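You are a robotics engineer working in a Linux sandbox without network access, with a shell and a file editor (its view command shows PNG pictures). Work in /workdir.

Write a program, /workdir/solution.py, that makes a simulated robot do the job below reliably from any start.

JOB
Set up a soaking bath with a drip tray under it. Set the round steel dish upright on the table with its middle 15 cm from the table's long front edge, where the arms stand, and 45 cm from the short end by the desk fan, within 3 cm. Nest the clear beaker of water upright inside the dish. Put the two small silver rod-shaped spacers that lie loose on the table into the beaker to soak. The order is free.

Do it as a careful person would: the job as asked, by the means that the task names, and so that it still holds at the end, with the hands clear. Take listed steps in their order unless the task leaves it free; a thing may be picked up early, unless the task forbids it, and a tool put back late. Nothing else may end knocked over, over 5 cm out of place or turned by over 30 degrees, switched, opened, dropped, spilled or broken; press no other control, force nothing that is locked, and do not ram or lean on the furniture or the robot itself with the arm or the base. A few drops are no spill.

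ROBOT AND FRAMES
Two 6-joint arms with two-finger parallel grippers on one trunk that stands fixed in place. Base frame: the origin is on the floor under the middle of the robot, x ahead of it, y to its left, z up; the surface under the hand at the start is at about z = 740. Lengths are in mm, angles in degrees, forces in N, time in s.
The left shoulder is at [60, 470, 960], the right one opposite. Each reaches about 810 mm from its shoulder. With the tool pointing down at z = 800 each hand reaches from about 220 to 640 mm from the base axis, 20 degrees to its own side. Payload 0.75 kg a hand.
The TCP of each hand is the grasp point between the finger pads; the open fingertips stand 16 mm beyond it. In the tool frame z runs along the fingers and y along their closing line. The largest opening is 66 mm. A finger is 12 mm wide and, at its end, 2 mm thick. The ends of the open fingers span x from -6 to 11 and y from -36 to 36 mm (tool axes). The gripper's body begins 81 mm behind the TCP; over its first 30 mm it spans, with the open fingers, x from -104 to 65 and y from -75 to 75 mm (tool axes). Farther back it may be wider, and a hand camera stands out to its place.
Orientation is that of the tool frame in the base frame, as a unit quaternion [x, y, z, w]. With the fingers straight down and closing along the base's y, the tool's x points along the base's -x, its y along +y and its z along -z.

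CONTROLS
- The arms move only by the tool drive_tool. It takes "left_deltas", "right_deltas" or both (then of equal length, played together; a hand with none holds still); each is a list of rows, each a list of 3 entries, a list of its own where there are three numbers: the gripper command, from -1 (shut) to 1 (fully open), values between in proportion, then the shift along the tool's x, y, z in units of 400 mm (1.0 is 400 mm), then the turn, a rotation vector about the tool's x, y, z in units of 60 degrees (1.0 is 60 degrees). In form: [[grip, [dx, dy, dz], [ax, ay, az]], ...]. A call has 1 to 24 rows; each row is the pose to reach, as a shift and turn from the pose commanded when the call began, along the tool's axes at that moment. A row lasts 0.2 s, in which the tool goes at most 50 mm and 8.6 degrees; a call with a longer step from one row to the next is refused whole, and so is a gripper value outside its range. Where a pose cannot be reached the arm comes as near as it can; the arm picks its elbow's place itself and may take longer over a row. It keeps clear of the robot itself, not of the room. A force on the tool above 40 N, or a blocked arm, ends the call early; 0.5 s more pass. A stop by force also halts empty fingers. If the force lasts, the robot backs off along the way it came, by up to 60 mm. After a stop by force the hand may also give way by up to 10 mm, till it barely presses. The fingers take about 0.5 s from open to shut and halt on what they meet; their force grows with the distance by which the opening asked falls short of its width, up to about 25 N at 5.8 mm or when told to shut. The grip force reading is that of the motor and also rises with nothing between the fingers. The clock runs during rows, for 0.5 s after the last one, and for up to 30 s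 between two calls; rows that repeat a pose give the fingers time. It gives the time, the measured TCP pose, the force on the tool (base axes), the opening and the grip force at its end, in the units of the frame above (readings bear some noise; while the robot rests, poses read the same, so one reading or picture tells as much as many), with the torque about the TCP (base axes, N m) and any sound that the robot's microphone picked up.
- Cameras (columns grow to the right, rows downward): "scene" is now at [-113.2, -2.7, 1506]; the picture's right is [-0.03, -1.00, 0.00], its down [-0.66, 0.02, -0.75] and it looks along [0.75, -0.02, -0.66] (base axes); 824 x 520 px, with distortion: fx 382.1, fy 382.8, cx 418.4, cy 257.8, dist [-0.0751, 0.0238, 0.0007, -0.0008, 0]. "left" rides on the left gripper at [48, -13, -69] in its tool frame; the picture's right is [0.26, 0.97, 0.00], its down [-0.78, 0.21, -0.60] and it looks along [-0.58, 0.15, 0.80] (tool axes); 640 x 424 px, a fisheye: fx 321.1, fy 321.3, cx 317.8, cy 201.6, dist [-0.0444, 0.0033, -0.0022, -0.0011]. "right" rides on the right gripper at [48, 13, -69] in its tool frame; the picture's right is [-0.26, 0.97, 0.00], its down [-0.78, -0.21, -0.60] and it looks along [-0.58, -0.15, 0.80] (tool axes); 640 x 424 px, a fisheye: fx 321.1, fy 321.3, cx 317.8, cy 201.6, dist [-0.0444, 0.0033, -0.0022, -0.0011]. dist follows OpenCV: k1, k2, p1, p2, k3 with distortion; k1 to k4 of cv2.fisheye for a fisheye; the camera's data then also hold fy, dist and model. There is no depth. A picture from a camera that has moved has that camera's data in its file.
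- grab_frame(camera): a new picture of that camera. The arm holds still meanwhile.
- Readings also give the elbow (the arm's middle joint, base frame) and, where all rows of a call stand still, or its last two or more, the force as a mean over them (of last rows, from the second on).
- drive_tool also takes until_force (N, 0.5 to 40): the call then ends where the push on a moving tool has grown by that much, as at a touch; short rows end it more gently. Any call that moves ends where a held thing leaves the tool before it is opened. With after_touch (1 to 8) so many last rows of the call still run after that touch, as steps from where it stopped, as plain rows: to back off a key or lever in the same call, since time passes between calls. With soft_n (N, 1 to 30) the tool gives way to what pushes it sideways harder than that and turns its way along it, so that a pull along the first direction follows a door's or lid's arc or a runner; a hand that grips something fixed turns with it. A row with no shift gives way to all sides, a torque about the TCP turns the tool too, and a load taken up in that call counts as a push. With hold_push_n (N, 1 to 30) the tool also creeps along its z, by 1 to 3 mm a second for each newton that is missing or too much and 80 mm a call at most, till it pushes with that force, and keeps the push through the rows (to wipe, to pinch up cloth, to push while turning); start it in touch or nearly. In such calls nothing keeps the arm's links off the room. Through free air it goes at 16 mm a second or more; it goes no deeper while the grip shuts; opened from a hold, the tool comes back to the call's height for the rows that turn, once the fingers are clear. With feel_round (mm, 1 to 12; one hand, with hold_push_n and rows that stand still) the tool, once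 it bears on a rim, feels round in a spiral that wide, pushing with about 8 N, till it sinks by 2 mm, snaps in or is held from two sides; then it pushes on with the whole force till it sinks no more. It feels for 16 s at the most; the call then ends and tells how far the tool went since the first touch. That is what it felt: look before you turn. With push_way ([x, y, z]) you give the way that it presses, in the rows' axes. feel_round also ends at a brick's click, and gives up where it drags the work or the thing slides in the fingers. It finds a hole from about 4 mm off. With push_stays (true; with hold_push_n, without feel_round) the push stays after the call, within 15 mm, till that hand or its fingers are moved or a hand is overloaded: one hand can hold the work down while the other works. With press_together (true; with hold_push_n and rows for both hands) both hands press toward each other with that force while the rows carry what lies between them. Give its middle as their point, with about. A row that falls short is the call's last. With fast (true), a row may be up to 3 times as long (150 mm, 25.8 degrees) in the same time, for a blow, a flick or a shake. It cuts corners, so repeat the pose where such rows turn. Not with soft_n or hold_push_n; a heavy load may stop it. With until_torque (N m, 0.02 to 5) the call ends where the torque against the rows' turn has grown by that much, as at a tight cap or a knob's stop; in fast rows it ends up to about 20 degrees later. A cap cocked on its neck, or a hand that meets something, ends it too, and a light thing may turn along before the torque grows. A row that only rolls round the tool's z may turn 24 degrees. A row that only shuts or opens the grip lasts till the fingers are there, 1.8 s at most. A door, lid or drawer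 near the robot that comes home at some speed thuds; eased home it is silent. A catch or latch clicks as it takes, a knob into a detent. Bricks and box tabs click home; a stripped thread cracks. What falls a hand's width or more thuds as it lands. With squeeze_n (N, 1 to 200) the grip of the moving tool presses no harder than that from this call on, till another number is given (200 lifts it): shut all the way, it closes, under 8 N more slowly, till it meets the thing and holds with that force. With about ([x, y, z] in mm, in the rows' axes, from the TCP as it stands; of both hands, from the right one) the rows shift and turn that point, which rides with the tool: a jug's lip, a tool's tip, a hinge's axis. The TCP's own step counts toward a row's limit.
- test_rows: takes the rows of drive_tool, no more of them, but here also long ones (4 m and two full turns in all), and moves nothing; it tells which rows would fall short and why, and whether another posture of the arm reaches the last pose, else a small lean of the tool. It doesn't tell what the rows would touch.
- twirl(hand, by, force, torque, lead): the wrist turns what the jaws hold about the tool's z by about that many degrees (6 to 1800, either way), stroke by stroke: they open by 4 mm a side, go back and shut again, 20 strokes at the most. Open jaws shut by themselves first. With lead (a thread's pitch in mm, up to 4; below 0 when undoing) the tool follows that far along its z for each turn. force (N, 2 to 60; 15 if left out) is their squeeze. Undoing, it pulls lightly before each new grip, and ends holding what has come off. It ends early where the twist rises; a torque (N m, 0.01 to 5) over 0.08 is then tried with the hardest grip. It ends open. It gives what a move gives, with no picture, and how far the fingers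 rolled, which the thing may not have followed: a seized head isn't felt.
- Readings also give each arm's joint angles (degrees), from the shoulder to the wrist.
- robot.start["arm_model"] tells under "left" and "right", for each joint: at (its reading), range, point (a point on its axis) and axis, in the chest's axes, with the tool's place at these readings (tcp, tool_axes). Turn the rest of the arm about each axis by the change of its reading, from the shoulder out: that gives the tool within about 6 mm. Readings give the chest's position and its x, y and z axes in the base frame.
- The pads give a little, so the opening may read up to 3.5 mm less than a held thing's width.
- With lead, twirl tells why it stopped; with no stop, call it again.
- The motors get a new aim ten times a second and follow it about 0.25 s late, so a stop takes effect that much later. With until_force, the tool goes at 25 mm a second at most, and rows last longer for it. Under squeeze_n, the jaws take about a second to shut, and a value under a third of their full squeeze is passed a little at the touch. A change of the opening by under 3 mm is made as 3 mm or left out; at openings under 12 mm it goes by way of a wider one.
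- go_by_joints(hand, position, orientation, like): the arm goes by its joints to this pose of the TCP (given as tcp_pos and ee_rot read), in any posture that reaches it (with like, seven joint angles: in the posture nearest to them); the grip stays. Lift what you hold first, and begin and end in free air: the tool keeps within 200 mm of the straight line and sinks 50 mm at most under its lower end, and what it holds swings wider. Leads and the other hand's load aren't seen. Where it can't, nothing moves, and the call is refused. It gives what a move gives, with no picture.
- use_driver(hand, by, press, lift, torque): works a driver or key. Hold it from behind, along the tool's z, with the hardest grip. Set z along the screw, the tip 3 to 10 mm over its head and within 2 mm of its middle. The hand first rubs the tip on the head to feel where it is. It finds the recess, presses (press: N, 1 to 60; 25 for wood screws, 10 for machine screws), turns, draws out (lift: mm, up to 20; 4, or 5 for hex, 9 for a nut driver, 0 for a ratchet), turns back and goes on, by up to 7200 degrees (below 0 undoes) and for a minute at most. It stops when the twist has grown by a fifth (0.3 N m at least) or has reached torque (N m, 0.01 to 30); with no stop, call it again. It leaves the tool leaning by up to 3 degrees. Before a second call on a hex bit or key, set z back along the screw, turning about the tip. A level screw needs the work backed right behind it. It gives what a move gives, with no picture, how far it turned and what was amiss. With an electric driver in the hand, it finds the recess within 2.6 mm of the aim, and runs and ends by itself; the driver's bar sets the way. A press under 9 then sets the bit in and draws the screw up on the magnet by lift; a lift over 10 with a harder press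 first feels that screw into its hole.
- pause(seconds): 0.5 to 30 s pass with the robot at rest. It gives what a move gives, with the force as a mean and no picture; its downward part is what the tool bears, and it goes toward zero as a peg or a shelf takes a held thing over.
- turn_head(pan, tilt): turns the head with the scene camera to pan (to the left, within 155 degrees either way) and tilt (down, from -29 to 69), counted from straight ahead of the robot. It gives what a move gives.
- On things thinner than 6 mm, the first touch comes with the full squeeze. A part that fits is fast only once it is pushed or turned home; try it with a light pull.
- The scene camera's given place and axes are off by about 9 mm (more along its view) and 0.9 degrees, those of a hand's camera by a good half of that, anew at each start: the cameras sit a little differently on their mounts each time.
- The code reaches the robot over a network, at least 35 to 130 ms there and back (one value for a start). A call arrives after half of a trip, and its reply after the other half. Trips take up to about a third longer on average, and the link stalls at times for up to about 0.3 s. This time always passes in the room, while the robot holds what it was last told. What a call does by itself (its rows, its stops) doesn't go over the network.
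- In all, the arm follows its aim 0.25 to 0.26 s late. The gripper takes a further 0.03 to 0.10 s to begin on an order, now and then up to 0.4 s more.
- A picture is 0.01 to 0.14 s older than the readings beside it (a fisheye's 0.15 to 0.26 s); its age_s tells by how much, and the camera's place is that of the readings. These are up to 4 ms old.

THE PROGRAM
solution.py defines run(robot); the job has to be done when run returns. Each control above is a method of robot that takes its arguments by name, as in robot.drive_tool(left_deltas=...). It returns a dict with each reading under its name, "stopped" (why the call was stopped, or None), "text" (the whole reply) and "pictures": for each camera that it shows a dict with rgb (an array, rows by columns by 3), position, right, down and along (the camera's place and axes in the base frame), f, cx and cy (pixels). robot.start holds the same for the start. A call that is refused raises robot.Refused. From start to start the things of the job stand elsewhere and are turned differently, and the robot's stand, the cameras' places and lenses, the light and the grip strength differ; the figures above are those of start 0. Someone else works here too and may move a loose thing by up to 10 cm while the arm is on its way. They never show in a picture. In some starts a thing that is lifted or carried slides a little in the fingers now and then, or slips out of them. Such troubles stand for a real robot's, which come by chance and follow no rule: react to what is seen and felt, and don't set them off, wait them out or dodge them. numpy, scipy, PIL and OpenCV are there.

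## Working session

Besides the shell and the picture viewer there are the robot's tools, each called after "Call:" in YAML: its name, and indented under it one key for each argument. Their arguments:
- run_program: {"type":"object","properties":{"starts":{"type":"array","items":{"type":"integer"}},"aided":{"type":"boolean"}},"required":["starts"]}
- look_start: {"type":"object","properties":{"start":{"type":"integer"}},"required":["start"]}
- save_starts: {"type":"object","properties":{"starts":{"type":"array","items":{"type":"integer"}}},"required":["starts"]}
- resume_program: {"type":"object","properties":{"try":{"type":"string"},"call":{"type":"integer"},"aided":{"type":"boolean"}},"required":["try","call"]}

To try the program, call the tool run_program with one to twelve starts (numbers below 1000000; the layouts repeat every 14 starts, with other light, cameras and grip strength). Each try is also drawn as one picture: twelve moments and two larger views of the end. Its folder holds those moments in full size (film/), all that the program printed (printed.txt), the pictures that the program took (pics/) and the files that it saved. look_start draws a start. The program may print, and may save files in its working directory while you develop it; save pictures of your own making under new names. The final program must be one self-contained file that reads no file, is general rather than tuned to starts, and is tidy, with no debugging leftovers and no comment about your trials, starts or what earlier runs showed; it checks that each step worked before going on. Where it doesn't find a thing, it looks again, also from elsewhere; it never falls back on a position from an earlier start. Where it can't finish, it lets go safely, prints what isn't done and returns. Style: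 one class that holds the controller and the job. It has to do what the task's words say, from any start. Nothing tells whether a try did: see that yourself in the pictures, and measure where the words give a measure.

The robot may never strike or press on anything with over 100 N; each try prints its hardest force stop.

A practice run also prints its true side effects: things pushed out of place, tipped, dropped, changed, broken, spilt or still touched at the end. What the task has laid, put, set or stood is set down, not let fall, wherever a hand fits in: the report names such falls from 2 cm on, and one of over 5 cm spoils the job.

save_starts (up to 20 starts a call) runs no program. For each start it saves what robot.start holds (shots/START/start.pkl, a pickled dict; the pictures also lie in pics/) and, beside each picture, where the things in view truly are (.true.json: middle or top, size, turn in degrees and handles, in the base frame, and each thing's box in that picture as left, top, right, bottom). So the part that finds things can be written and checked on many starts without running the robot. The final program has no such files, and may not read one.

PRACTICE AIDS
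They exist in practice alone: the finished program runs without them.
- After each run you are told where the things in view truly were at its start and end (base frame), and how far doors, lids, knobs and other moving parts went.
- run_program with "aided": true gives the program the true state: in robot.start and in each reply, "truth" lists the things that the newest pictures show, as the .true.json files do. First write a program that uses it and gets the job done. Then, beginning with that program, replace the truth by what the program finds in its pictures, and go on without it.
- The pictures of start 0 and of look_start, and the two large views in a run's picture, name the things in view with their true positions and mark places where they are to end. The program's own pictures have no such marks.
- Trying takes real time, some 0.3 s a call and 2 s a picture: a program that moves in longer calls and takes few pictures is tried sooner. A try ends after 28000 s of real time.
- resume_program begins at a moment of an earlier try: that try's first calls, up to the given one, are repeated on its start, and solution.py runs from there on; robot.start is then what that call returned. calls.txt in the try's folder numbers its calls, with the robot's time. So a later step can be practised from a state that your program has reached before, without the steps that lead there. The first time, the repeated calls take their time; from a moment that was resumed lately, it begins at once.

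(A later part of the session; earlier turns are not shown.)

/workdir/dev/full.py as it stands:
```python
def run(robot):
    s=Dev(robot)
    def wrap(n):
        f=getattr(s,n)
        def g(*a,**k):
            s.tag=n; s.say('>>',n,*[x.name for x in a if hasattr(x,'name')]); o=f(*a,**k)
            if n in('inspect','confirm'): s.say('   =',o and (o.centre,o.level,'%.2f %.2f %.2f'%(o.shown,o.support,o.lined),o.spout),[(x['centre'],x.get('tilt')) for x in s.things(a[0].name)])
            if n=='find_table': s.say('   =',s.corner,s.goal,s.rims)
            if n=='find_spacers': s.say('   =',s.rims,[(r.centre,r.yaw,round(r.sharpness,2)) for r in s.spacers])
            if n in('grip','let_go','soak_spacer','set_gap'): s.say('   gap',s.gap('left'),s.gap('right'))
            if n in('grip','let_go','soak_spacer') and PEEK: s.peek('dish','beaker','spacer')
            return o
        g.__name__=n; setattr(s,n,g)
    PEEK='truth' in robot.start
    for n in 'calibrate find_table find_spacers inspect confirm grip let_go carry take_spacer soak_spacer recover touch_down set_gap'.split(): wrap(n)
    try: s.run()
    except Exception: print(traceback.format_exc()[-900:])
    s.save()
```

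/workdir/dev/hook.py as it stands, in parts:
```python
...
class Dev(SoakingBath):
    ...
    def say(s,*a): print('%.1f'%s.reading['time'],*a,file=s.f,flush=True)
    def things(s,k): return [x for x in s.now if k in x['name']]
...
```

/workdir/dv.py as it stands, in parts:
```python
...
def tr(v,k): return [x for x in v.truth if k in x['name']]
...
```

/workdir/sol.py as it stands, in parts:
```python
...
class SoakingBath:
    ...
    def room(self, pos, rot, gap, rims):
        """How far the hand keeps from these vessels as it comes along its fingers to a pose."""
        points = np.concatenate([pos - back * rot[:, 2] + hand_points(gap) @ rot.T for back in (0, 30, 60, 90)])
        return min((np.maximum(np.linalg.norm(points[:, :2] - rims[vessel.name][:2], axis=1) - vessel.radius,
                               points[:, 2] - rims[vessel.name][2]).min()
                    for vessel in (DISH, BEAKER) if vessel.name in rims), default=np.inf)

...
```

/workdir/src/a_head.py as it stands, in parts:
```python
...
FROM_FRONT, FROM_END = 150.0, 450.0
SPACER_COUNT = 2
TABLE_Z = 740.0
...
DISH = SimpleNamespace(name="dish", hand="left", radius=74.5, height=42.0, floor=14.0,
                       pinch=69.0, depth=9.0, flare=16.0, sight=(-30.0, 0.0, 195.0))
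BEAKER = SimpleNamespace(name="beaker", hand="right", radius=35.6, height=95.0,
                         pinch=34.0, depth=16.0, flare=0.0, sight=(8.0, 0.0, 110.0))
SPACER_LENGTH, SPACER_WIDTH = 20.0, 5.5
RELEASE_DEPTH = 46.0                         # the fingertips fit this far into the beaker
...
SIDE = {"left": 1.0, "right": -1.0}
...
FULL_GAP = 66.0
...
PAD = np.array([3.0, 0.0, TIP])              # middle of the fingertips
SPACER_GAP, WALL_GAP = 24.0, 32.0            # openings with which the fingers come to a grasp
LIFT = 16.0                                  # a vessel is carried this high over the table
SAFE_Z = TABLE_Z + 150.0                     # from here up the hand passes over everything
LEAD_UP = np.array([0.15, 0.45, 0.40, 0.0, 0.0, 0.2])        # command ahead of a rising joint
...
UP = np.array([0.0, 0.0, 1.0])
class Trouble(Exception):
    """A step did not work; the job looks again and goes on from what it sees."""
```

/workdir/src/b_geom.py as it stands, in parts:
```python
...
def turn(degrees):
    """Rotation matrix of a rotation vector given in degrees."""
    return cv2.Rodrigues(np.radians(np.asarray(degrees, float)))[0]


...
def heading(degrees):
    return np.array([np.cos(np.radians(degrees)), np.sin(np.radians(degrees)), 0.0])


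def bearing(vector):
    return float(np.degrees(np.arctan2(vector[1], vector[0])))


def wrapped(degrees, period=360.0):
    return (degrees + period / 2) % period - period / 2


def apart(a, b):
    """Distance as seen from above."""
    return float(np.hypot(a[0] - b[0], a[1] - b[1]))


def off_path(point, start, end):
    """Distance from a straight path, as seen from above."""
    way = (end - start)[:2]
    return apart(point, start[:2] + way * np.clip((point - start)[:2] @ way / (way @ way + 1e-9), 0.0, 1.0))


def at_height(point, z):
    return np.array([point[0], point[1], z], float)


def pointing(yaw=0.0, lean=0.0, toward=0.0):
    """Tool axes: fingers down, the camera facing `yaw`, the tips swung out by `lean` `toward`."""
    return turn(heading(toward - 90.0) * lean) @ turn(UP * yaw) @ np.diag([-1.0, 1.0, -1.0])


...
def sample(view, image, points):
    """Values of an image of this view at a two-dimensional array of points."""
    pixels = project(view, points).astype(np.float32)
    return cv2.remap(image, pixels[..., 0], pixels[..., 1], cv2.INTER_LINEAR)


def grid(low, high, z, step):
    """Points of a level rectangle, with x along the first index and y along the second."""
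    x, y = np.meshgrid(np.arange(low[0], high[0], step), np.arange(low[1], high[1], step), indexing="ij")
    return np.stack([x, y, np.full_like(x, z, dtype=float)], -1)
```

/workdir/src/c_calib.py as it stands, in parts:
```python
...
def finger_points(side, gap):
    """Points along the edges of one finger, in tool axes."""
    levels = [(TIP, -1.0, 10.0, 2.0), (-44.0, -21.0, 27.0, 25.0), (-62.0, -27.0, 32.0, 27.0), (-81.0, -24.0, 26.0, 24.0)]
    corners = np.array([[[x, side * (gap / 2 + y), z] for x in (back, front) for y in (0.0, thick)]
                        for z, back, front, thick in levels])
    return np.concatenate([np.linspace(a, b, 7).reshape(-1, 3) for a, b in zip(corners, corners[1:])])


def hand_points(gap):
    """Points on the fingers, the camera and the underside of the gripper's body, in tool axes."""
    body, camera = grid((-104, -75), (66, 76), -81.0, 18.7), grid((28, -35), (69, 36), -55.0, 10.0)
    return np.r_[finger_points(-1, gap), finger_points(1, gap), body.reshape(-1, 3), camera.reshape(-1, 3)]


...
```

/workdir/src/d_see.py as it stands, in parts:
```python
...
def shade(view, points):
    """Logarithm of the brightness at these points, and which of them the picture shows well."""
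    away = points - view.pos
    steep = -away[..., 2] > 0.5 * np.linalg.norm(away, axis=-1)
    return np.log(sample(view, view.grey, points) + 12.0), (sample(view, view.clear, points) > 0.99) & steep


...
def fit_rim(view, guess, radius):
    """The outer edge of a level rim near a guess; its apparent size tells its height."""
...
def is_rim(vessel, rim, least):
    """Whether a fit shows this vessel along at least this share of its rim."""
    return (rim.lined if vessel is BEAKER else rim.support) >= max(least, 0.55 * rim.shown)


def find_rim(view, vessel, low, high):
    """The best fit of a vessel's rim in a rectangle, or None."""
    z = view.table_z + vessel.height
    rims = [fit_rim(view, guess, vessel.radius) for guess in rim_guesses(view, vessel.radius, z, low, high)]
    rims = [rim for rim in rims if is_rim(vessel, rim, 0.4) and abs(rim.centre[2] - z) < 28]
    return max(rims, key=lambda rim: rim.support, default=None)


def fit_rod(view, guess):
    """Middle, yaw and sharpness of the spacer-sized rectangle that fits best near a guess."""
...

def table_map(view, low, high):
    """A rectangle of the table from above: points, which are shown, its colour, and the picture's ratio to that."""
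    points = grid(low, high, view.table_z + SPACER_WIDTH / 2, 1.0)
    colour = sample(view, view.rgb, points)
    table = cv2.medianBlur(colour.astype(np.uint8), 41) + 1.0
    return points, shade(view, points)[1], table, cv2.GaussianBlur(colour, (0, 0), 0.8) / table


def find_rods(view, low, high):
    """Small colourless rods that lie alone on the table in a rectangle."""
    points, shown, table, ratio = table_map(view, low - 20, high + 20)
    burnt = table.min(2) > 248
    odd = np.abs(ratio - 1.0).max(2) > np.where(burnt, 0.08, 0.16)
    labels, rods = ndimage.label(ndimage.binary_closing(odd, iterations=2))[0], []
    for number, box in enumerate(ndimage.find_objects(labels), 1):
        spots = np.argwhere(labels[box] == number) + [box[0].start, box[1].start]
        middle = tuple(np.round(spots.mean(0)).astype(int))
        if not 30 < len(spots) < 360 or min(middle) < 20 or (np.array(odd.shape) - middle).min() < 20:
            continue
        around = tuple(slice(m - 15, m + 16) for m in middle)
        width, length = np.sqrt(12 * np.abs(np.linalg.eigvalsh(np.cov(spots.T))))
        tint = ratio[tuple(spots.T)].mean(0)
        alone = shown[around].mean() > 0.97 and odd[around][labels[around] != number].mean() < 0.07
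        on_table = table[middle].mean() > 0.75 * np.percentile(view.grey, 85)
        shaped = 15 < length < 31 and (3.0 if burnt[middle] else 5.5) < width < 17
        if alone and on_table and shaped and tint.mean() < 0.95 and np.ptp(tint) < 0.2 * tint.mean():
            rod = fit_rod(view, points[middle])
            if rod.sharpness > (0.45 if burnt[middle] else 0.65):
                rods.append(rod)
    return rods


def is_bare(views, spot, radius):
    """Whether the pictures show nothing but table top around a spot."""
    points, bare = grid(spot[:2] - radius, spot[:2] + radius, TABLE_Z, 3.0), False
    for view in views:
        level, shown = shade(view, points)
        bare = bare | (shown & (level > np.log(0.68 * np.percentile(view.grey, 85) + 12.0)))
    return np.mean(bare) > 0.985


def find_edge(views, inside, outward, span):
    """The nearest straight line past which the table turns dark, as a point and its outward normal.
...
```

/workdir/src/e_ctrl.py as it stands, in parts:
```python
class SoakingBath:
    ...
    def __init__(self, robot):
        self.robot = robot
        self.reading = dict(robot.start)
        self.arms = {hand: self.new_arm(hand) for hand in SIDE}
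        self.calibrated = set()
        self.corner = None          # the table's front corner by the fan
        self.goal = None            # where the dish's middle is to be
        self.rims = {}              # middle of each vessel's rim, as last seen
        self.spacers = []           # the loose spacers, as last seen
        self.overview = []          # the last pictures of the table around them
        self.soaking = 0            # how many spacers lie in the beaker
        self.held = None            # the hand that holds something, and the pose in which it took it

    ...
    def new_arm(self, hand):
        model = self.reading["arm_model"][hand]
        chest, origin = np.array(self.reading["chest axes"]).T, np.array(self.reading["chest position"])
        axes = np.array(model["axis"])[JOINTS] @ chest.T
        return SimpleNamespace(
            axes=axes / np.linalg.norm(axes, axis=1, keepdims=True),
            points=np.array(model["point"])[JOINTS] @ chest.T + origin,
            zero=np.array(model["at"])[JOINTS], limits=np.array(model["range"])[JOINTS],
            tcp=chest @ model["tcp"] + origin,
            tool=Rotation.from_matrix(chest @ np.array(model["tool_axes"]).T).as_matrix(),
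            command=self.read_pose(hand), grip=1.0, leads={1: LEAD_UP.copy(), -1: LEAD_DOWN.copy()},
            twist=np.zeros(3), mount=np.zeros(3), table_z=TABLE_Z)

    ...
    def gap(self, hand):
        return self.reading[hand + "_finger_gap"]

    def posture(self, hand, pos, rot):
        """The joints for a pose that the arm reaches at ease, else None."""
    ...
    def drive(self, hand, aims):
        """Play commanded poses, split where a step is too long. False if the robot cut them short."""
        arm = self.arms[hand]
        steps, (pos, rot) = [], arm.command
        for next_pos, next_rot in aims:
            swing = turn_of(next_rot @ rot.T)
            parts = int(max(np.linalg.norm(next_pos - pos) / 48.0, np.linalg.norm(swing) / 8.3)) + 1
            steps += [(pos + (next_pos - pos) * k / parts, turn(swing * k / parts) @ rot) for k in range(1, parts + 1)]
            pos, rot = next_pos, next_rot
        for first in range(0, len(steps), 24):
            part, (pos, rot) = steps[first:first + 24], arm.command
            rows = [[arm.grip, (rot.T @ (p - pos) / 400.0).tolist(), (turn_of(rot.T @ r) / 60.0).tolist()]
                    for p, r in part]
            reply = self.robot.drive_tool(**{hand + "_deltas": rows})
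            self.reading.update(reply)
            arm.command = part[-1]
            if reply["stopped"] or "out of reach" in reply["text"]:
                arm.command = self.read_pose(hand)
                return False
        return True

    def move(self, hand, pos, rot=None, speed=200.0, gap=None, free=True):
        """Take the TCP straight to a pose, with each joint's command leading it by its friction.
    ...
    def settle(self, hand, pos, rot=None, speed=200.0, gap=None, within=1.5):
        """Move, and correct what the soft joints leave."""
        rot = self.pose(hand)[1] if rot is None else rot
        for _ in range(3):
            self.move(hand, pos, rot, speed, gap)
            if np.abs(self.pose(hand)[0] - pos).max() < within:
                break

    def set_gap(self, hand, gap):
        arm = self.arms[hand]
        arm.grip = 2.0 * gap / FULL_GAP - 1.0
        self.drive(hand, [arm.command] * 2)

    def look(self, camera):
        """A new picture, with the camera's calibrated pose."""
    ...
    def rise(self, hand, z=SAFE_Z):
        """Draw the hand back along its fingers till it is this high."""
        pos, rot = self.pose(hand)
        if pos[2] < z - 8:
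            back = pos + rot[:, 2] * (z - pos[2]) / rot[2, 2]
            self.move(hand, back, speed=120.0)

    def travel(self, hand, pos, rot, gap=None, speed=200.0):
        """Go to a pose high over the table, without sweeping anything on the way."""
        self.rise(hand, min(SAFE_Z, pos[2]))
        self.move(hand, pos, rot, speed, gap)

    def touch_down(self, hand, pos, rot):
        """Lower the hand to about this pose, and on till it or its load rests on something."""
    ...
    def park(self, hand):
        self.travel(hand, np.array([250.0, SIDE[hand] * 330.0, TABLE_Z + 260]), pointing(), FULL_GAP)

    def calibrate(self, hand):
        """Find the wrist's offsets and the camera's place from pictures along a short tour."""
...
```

View /workdir/v/a.png

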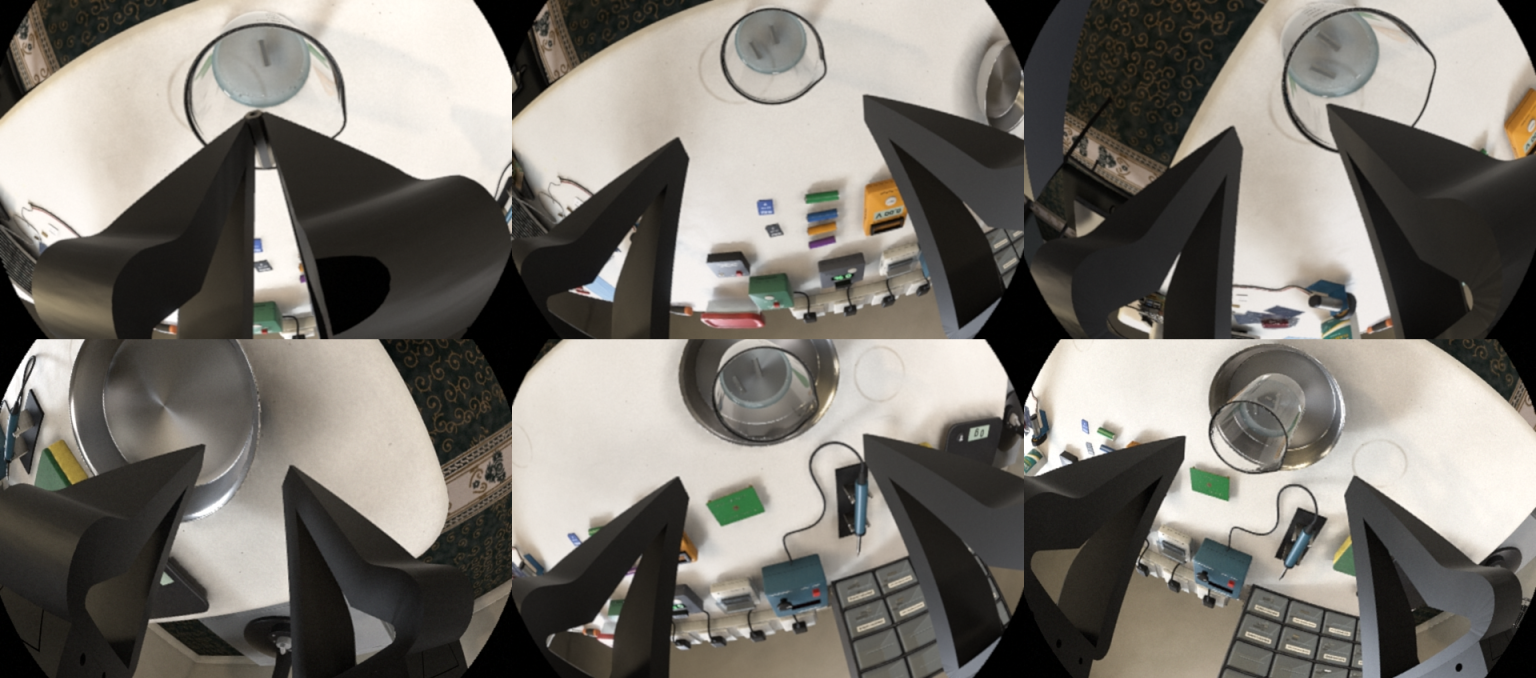

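```bash
cd /workdir && python3 - <<'E'
s=open('src/d_see.py').read()
s=s.replace('''        alone = shown[around].mean() > 0.97 and odd[around][labels[around] != number].mean() < 0.07
''','''        crowded = odd[around][labels[around] != number].mean()
''').replace('''        if alone and on_table and shaped and tint.mean() < 0.95 and np.ptp(tint) < 0.2 * tint.mean():
            rod = fit_rod(view, points[middle])
            if rod.sharpness > (0.45 if burnt[middle] else 0.65):
''','''        grey = tint.mean() < 0.95 and np.ptp(tint) < 0.2 * tint.mean()
        if shown[around].mean() > 0.97 and crowded < 0.3 and on_table and shaped and grey:
            rod = fit_rod(view, points[middle])
            if rod.sharpness > (0.9 if crowded > 0.07 else 0.45 if burnt[middle] else 0.65):
''')
a=s.index('def table_map'); b=s.index('    burnt = ')
s=s[:a]+'''def find_rods(view, low, high):
    """Small colourless rods that lie on the table in a rectangle."""
    points = grid(low - 20, high + 20, view.table_z + SPACER_WIDTH / 2, 1.0)
    colour, shown = sample(view, view.rgb, points), shade(view, points)[1]
    table = cv2.medianBlur(colour.astype(np.uint8), 41) + 1.0
    ratio = cv2.GaussianBlur(colour, (0, 0), 0.8) / table
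'''+s[b:]
s=s.replace('''def is_bare(''','''def crossing(view, points, z):
    """Where the lines of sight to these points pass a height."""
    return points + (view.pos - points) * (z - points[..., 2:]) / (view.pos[2] - points[..., 2:])


def rods_in_beaker(view, rim):
    """How many spacers darken the beaker's floor, as seen through its mouth."""
    points = grid(rim[:2] - 30, rim[:2] + 30, rim[2] - BEAKER.height + 7, 0.5)
    level, shown = shade(view, points)
    for spots in (points, crossing(view, points, rim[2])):
        shown &= np.linalg.norm((spots - rim)[..., :2], axis=-1) < BEAKER.radius - 5
    dark = shown & (level < ndimage.median_filter(level, 41) - 0.1)
    return ndimage.binary_opening(dark, iterations=2).sum() * 0.25 / (SPACER_LENGTH * SPACER_WIDTH)


def is_bare(''')
s=s.replace("    return SimpleNamespace(\n        centre=view.pos + (centre","    return SimpleNamespace(\n        view=view, centre=view.pos + (centre")
open('src/d_see.py','w').write(s)

s=open('src/e_ctrl.py').read()
s=s.replace("self.drive(hand, [arm.command] * 2)","self.drive(hand, [arm.command] * 3)")
s=s.replace('''            reply = self.robot.drive_tool(**{hand + "_deltas": rows})
''','''            try:
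                reply = self.robot.drive_tool(**{hand + "_deltas": rows})
            except self.robot.Refused as refusal:
                raise Trouble(f"a move was refused: {refusal}") from None
''')
s=s.replace('''        self.overview = []          # the last pictures of the table around them
''','''        self.overview = []          # the last pictures of the table around them
        self.look_wider = False     # whether the last search for them fell short
''')
open('src/e_ctrl.py','w').write(s)
E
cat > src/f_look.py <<'E'
    # ------------------------------------------------------------ looking

    def look_at(self, hand, point, sight=SURVEY_SIGHT, yaw=0.0):
        """A picture with the point at `sight` in tool axes, the tool leaning as far as reach demands."""
        outward = bearing(point - self.arms[hand].points[1])
        for lean in (0.0, 8.0, 16.0, 24.0, 32.0):
            rot = pointing(yaw, lean, outward)
            if self.posture(hand, point - rot @ sight, rot) is not None:
                self.travel(hand, point - rot @ sight, rot, None if self.held else FULL_GAP)
                return self.look(hand)
        return None

    def survey(self, hand, wide=False):
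        """Pictures of this hand's side of the table, one after the other; `wide` ones from other places."""
        first = 200.0 if self.corner is None else self.corner[0] + 50.0
        columns = WIDE_COLUMNS[hand] if wide else COLUMNS[hand]
        for count, y in enumerate(columns):
            for x in (0.0, 100.0, 200.0)[::-1 if count % 2 else 1]:
                view = self.look_at(hand, np.array([first + x + 30.0 * wide, y, TABLE_Z]), yaw=-30.0 * SIDE[hand] * wide)
                if view is not None:
                    yield view

    def strip(self, centre=None, reach=150.0):
        """The rectangle of the table in which the loose things can be, or its part around a point."""
        low, high = self.corner[:2] - [0.0, 1050.0], self.corner[:2] + [340.0, -10.0]
        if centre is None:
            return low, high
        centre = np.clip(centre[:2], low, high)
        return np.maximum(low, centre - reach), np.minimum(high, centre + reach)

    def measure_edge(self, views, inside, outward, span, yaw):
        """Find a table's edge in these pictures, then measure it from nearly above, as it is rounded."""
        rough = find_edge(views, inside, outward, span)
        view = rough and self.look_at("left", rough[0] - 40.0 * rough[1], yaw=yaw)
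        edge = view and find_edge([view], rough[0] - 40.0 * rough[1], outward, 80.0)
        return edge if edge and apart(edge[0], rough[0]) < 30 else None

    def find_table(self):
        """Measure the table's front edge and its end by the fan, and from them the dish's place."""
        views = []
        for wide in (False, True):
            views += self.survey("left", wide)
            front = self.measure_edge(views, np.array([430.0, 20.0, TABLE_Z]), 180.0, 200.0, -90.0)
            end = front and self.measure_edge(views, np.array([front[0][0] + 140.0, 180.0, TABLE_Z]), 90.0, 80.0, 0.0)
            if end:
                normals, offsets = np.array([front[1], end[1]])[:, :2], np.array([front[0] @ front[1], end[0] @ end[1]])
                self.corner = np.array([front[0][0], end[0][1], TABLE_Z])
                self.goal = np.append(np.linalg.solve(normals, offsets - [FROM_FRONT, FROM_END]), TABLE_Z)
                self.note_rim(DISH, views)
                return
        raise Trouble("the table's edges were not found")

    def note_rim(self, vessel, views):
        """Remember where these pictures show a vessel best."""
        rims = [rim for rim in (find_rim(view, vessel, *self.strip()) for view in views) if rim]
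        if rims:
            self.rims[vessel.name] = max(rims, key=lambda rim: rim.support).level

    def places_to_look(self, vessel, hand):
        """Where a vessel was, and then where new pictures show something like it."""
        if vessel.name in self.rims:
            yield self.rims[vessel.name]
        for wide in (False, True):
            for view in self.survey(hand, wide):
                rim = find_rim(view, vessel, *self.strip())
                if rim:
                    yield rim.level

    def inspect(self, vessel, hand=None):
        """Measure a vessel's rim from above, seeking it if it is not where it was."""
        hand = hand or vessel.hand
        for guess in self.places_to_look(vessel, hand):
            for _ in range(3):
                view = self.look_at(hand, guess, vessel.sight)
                rim = view and find_rim(view, vessel, *self.strip(guess))
                if not rim:
                    break
                if apart(rim.centre, guess) < 15 and is_rim(vessel, rim, 0.5):
                    self.rims[vessel.name] = rim.centre
                    return rim
                guess = rim.level
        raise Trouble(f"the {vessel.name} was not found")

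    def confirm(self, vessel, hand):
        """Look from where the hand is: the vessel's rim if it still stands where it did, else None."""
        rim = fit_rim(self.look(hand), self.rims[vessel.name], vessel.radius)
        return rim if is_rim(vessel, rim, 0.2) else None

    def hidden(self, view, point):
        """Whether a vessel is in the line of sight to a point on the table."""
        return any(off_path(self.rims[vessel.name], point, crossing(view, point, self.rims[vessel.name][2]))
                   < vessel.radius for vessel in (DISH, BEAKER) if vessel.name in self.rims)

    def find_spacers(self):
        """Look over the table for the beaker and for the spacers that are still to soak, the clearest first."""
        self.overview = list(self.survey("right"))
        if self.look_wider:
            self.overview += self.survey("right", wide=True)
        if BEAKER.name not in self.rims:
            self.note_rim(BEAKER, self.overview)
        groups = []
        for view in self.overview:
            for rod in find_rods(view, *self.strip()):
                if not self.hidden(view, rod.centre):
                    group = next((group for group in groups if apart(group[0].centre, rod.centre) < 14), None)
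                    if group is None:
                        groups.append([rod])
                    else:
                        group.append(rod)
        groups.sort(key=lambda group: -sum(rod.sharpness for rod in group))
        self.spacers = [max(group, key=lambda rod: rod.sharpness) for group in groups[:SPACER_COUNT - self.soaking]]

    def spacer_near(self, rod, reach):
        """Look from where the hand is, and measure a spacer anew."""
        view = self.look("right")
        seen = min(find_rods(view, *self.strip(rod.centre, reach)), default=None,
                   key=lambda other: apart(other.centre, rod.centre))
        if seen is None or apart(seen.centre, rod.centre) > reach:
            seen = fit_rod(view, at_height(rod.centre, view.table_z + SPACER_WIDTH / 2))
        if seen.sharpness < 0.45 * max(1.0, rod.sharpness) or abs(wrapped(seen.yaw - rod.yaw, 180.0)) > 25:
            raise Trouble("the spacer is no longer where it was")
        return seen

E
cat > src/g_job.py <<'E'
    # ------------------------------------------------------------ planning

    def spacer_grasp(self, rod, rims, margin=12.0):
        """Tool axes with which the right hand can take a spacer among these vessels, or None."""
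        outward = bearing(rod.centre - self.arms["right"].points[1])
        yaws = sorted((rod.yaw, rod.yaw + 180.0), key=lambda yaw: abs(wrapped(yaw - outward / 2)))
        for lean in (0.0, 7.0, 14.0):
            for yaw in yaws:
                rot = pointing(yaw, lean, outward)
                pos = rod.centre - rot @ PAD
                if (room(pos, rot, SPACER_GAP, rims) > margin
                        and all(self.posture("right", pos - back * rot[:, 2], rot) is not None for back in (0, 125))):
                    return rot
        return None

    def wall_grasp(self, vessel, rim, shifts):
        """The pose in which to pinch a vessel's wall so that it can be carried through these shifts."""
        outward, options = bearing(rim.centre + shifts[-1] - self.arms[vessel.hand].points[1]), []
        for side in range(-90, 91, 15):
            inward = outward + side
            if vessel is BEAKER and rim.spout is not None and abs(wrapped(inward + 180 - rim.spout)) < 40:
                continue
            for yaw in (inward - 90, inward + 90):
                for lean in (0.0, 8.0, 16.0):
                    rot = turn(heading(inward) * lean * -np.sign(side)) @ pointing(yaw, vessel.flare, inward)
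                    pos = rim.centre - heading(inward) * vessel.pinch - vessel.depth * UP - rot[:, 0] * PAD[0]
                    options.append((8 * lean + abs(side) + abs(wrapped(yaw)) / 3, pos, rot))
        others = {name: centre for name, centre in self.rims.items() if name != vessel.name}
        for _, pos, rot in sorted(options, key=lambda option: option[0]):
            ends = pos, pos + shifts[-1]
            passed = [pos + shift for shift in shifts] + [end - 70.0 * rot[:, 2] for end in ends]
            if (all(self.posture(vessel.hand, point, rot) is not None for point in passed)
                    and all(room(end, rot, WALL_GAP, others) > 8 for end in ends)):
                return pos, rot
        raise Trouble(f"there is no way to take the {vessel.name}")

    def in_dish(self, point):
        return apart(point, self.rims[DISH.name]) < DISH.radius - BEAKER.radius

    def route(self, vessel, start, end):
        """Shifts that carry a vessel just over the table, and the beaker over the dish's rim; the last sets it down."""
        way = at_height(end - start, 0.0)
        over = [share for share in np.linspace(0.0, 1.0, 41)
                if apart(start + share * way, self.rims[DISH.name]) < DISH.radius + BEAKER.radius + 20]
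        if vessel is DISH or not over:
            return [LIFT * UP, way + LIFT * UP, way]
        table = -DISH.floor * self.in_dish(start) * UP
        low, high = table + LIFT * UP, table + (DISH.height + 22.0) * UP
        before = [low, over[0] * way + low] if over[0] > 0 else []
        after = [over[-1] * way + low, way + low] if over[-1] < 1 else []
        return (before + [over[0] * way + high, over[-1] * way + high] + after
                + [way + table + DISH.floor * self.in_dish(end) * UP])

    def blocks_dish(self, beaker, margin=25.0):
        return off_path(beaker, self.rims[DISH.name], self.goal) < DISH.radius + BEAKER.radius + margin

    def free_spot(self):
        """The nearest bare spot for the beaker that leaves the spacers and the dish's way free."""
        beaker = self.rims[BEAKER.name]
        spots = grid((self.corner[0] + 90, -600), (self.corner[0] + 200, -130), beaker[2], 25.0).reshape(-1, 3)
        for spot in sorted(spots, key=lambda spot: apart(spot, beaker)):
            if (apart(spot, beaker) > 40 and not self.blocks_dish(spot, 45.0) and is_bare(self.overview, spot, 45.0)
                    and all(self.spacer_grasp(rod, {BEAKER.name: spot}, 30.0) is not None for rod in self.spacers)):
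                return spot
        raise Trouble("there is no free spot for the beaker")

    # ------------------------------------------------------------ handling

    def grip(self, hand, name):
        """Shut the fingers on something thin."""
        pose = self.pose(hand)
        self.set_gap(hand, 0.0)
        self.held = hand, *pose
        self.check_hold(name)

    def check_hold(self, name):
        if self.gap(self.held[0]) < EMPTY_GAP:
            self.held = None
            raise Trouble(f"the {name} is not in the fingers")

    def let_go(self, pos, rot):
        """Set down what is held, ease off, open the fingers and draw them back."""
        hand = self.held[0]
        self.touch_down(hand, pos, rot)
        self.move(hand, self.pose(hand)[0] - UP, speed=40.0, free=False)
        self.set_gap(hand, WALL_GAP)
        self.held = None
        self.move(hand, self.pose(hand)[0] - 60.0 * rot[:, 2], speed=80.0)

    def carry(self, vessel, rim, target):
        """Take a vessel by its wall and stand it at a target."""
        hand = vessel.hand
        pos, rot = self.wall_grasp(vessel, rim, self.route(vessel, rim.centre, target))
        self.travel(hand, pos - rot[:, 2] * max(70.0, SAFE_Z - pos[2]), rot, WALL_GAP)
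        self.move(hand, pos - rot[:, 2] * 55.0, rot)
        near = self.confirm(vessel, hand)
        if not near:
            raise Trouble(f"the {vessel.name} is no longer where it was")
        pos = pos + near.level - rim.centre
        self.settle(hand, pos - rot[:, 2] * 40.0, rot, speed=80.0, within=2.5)
        self.move(hand, pos, rot, speed=60.0, free=False)
        self.grip(hand, vessel.name)
        pos, shifts = self.held[1], self.route(vessel, near.level, target)
        for shift in shifts[:-1]:
            self.settle(hand, pos + shift, rot, speed=90.0, within=5.0)
            self.rims[vessel.name] = near.level + at_height(shift, 0.0)
            self.check_hold(vessel.name)
        if vessel is BEAKER and self.in_dish(target):
            self.confirm(DISH, hand)
        self.let_go(pos + shifts[-1], rot)
        self.rims[vessel.name] = near.level + shifts[-1]

    def move_beaker_aside(self):
        self.park("left")
        rim = self.inspect(BEAKER)
        self.carry(BEAKER, rim, self.free_spot())
        self.inspect(BEAKER)

    def take_spacer(self, rod):
        """Take a spacer off the table, aiming anew from ever nearer."""
        rot = self.spacer_grasp(rod, self.rims)
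        self.travel("right", rod.centre - rot @ PAD - 125.0 * rot[:, 2], rot, SPACER_GAP)
        seen = self.spacer_near(rod, 12.0)
        rot = turn(UP * wrapped(seen.yaw - rod.yaw, 180.0)) @ rot
        self.move("right", seen.centre - rot @ PAD - 45.0 * rot[:, 2], rot, speed=120.0)
        pos = self.spacer_near(seen, 8.0).centre - rot @ PAD - SPACER_WIDTH / 2 * UP
        self.settle("right", pos + 14.0 * UP, rot, speed=80.0, within=2.0)
        self.touch_down("right", pos, rot)
        self.grip("right", "spacer")
        self.move("right", self.held[1] + 50.0 * UP, rot, speed=100.0)
        self.check_hold("spacer")
        if self.gap("right") > SPACER_WIDTH + 2.5:
            raise Trouble("the fingers hold something wider than a spacer")

    def over_beaker(self, yaw):
        """Upright tool axes, near this yaw, with which the right hand reaches into the beaker."""
        for more in (0, 30, -30, 60, -60, 90, -90):
            rot = pointing(yaw + more)
            if all(self.posture("right", self.rims[BEAKER.name] + z * UP - rot @ PAD, rot) is not None
                   for z in (30.0, -RELEASE_DEPTH)):
                return rot
        return None

    def soak_spacer(self):
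        """Lower the held spacer as far into the beaker as the fingers fit, and let go of it there."""
        pos, rot = self.pose("right")
        beaker, rot = self.rims[BEAKER.name], self.over_beaker(bearing(-rot[:, 0]))
        beside = at_height(beaker + 95.0 * heading(bearing(pos - beaker)), pos[2])
        self.move("right", beside, rot, speed=150.0)
        self.travel("right", beaker + 20.0 * UP - rot @ PAD, rot, speed=150.0)
        self.check_hold("spacer")
        rim = self.confirm(BEAKER, "right")
        if not rim:
            raise Trouble("the beaker is no longer where it was")
        self.rims[BEAKER.name] = rim.centre
        mouth = rim.centre - rot @ PAD
        self.settle("right", mouth - 15.0 * UP, rot, speed=60.0, within=2.0)
        if not self.confirm(BEAKER, "right"):
            raise Trouble("the fingers are not in the beaker")
        self.move("right", mouth - RELEASE_DEPTH * UP, rot, speed=40.0, free=False)
        self.check_hold("spacer")
        self.set_gap("right", 12.0)
        self.set_gap("right", 0.0)
        if self.gap("right") < EMPTY_GAP:
            self.held = None
            self.soaking += 1
        self.move("right", mouth + 30.0 * UP, rot, speed=80.0)
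        if self.held:
            raise Trouble("the spacer did not leave the fingers")

    def recover(self):
        """After a mishap, put back what is still held and lift the hands clear."""
        if self.held and self.gap(self.held[0]) >= EMPTY_GAP:
            hand, pos, rot = self.held
            if apart(self.pose(hand)[0], pos) > 15:
                self.rise(hand, pos[2] + (130.0 if pos[2] < TABLE_Z + 25 else LIFT))
                self.move(hand, at_height(pos, self.pose(hand)[0][2]), rot, speed=90.0)
            self.let_go(pos, rot)
        self.held = None
        for hand in SIDE:
            self.rise(hand)

    # ------------------------------------------------------------ the job

    def prepare(self):
        """Calibrate both arms, measure the table and find the dish."""
        if "left" not in self.calibrated:
            self.park("right")
            self.calibrate("left")
        if self.goal is None:
            self.find_table()
        self.arms["left"].table_z = self.inspect(DISH).centre[2] - DISH.height
        self.park("left")
        self.calibrate("right")

    def soak_spacers(self):
        """Put the spacers into the beaker, moving that aside if the hand has no room beside it."""
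        self.find_spacers()
        rim = self.inspect(BEAKER)
        self.arms["right"].table_z = rim.centre[2] - BEAKER.height - DISH.floor * self.in_dish(rim.centre)
        while self.spacers:
            if self.over_beaker(0.0) is None or any(self.spacer_grasp(rod, self.rims) is None for rod in self.spacers):
                self.move_beaker_aside()
            rod = self.spacers.pop(0)
            if self.spacer_grasp(rod, self.rims) is None:
                raise Trouble("the hand has no room at a spacer")
            self.take_spacer(rod)
            self.soak_spacer()
        rim = self.inspect(BEAKER)
        seen = rods_in_beaker(rim.view, rim.centre)
        if self.soaking < SPACER_COUNT and round(seen) < SPACER_COUNT:
            self.look_wider = True
            raise Trouble("a spacer was not found")

    def place_dish(self):
        """Stand the dish at its place, moving the beaker out of its way first."""
        for _ in range(4):
            self.park("right")
            rim = self.inspect(DISH)
            if apart(rim.centre, self.goal) < 10:
                return
            if self.blocks_dish(self.rims[BEAKER.name]):
                self.move_beaker_aside()
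            else:
                self.carry(DISH, rim, self.goal)
        raise Trouble("the dish is not at its place")

    def nest_beaker(self):
        """Stand the beaker in the middle of the dish."""
        self.park("left")
        for _ in range(3):
            dish = self.inspect(DISH, "right").centre
            rim = self.inspect(BEAKER)
            if apart(rim.centre, dish) < 18 and abs(rim.centre[2] - dish[2] - BEAKER.height - DISH.floor + DISH.height) < 10:
                return
            self.carry(BEAKER, rim, dish)
        raise Trouble("the beaker does not stand in the dish")

    def check_dish(self):
        self.park("right")
        if apart(self.inspect(DISH).centre, self.goal) > 18:
            raise Trouble("the dish has left its place")

    def attempt(self, step, tries):
        """Do a step, starting it anew after each mishap; whether it was done."""
        for _ in range(tries):
            try:
                step()
                return True
            except Trouble as trouble:
                print(f"Trying again: {trouble}.")
            try:
                self.recover()
            except Trouble as trouble:
                print(f"While getting clear: {trouble}.")
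        return False

    def run(self):
        if self.attempt(self.prepare, 3):
            self.attempt(self.soak_spacers, 8)
            self.attempt(self.place_dish, 5)
            self.attempt(self.nest_beaker, 5)
            self.attempt(self.check_dish, 1)
        self.park("left")


E
python3 - <<'E'
s=open('/workdir/src/a_head.py').read()
s=s.replace('''SAFE_Z = ''','''EMPTY_GAP = 1.2                              # shut fingers that read less hold nothing
SURVEY_SIGHT = (-25.0, 0.0, 240.0)           # where a spot of the table is, in tool axes, for an overview
COLUMNS = {"left": (110.0, 310.0), "right": (-110.0, -310.0)}            # y of the overviews
WIDE_COLUMNS = {"left": (220.0, -20.0), "right": (-480.0, -210.0, 10.0)}
SAFE_Z = ''')
open('/workdir/src/a_head.py','w').write(s)
s=open('/workdir/src/c_calib.py').read()
s=s.replace('''def hand_points(gap):
    """Points on the fingers, the camera and the underside of the gripper's body, in tool axes."""
    body, camera = grid((-104, -75), (66, 76), -81.0, 18.7), grid((28, -35), (69, 36), -55.0, 10.0)
    return np.r_[finger_points(-1, gap), finger_points(1, gap), body.reshape(-1, 3), camera.reshape(-1, 3)]
''','''def room(pos, rot, gap, rims):
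    """How far fingers, camera and gripper keep from these vessels as the hand comes straight to a pose."""
    body, camera = grid((-104, -75), (66, 76), -81.0, 18.7), grid((28, -35), (69, 36), -55.0, 10.0)
    hand = np.r_[finger_points(-1, gap), finger_points(1, gap), body.reshape(-1, 3), camera.reshape(-1, 3)]
    points = np.concatenate([pos + (hand - back * UP) @ rot.T for back in (0, 30, 60, 90)])
    return min((np.maximum(np.linalg.norm(points[:, :2] - rims[vessel.name][:2], axis=1) - vessel.radius,
                           points[:, 2] - rims[vessel.name][2]).min()
                for vessel in (DISH, BEAKER) if vessel.name in rims), default=np.inf)
''')
open('/workdir/src/c_calib.py','w').write(s)
s=open('/workdir/dev/full.py').read()
s=s.replace("recover touch_down set_gap","recover spacer_near measure_edge").replace("            if n=='find_table'","            if n=='spacer_near': s.say('   =',o.centre,o.yaw,round(o.sharpness,2),[(x['centre'],x['yaw']) for x in s.things('spacer')])\n            if n=='measure_edge': s.say('   =',o and (o[0],bearing(o[1])))\n            if n=='find_table'")
open('/workdir/dev/full.py','w').write(s)
E
./mk.sh dev/full.py; python3 - <<'E'
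from dv import *
import time
n=0;hit=0;tot=0
for r in sorted(glob.glob('runs/00[67]_*')):
    V=views(r)
    if len(V)<12: continue
    st=[x for v in V for x in tr(v,'strip')][0]['top']; f=st[0]-135; e=st[1]+590
    S={tuple(x['centre']):x['yaw'] for v in V[8:] for x in tr(v,'spacer')}
    for v in V[14:]:
        for q in find_rods(v,np.array([f,e-1050]),np.array([f+340,e-10])):
            if min(apart(q.centre,c) for c in S)<14: hit+=1
            else: print('FALSE',r,v.i,q.centre-[f,e,0],q.sharpness)
print(hit)
V=views('runs/009_start0')
for i in(21,22,24,33,42,45,56,61,62,63):
    v=V[i]; b=tr(v,'beaker')[0]; m=fit_rim(v,at_height(b['centre'],b['foot_top_z'][1]),35.6); print(i,round(rods_in_beaker(v,m.centre),2),end='; ')
E
```

```text
70
21 0.0; 22 0.0; 24 0.0; 33 0.0; 42 0.0; 45 0.0; 56 1.1; 61 1.58; 62 1.37; 63 0.36; 
```

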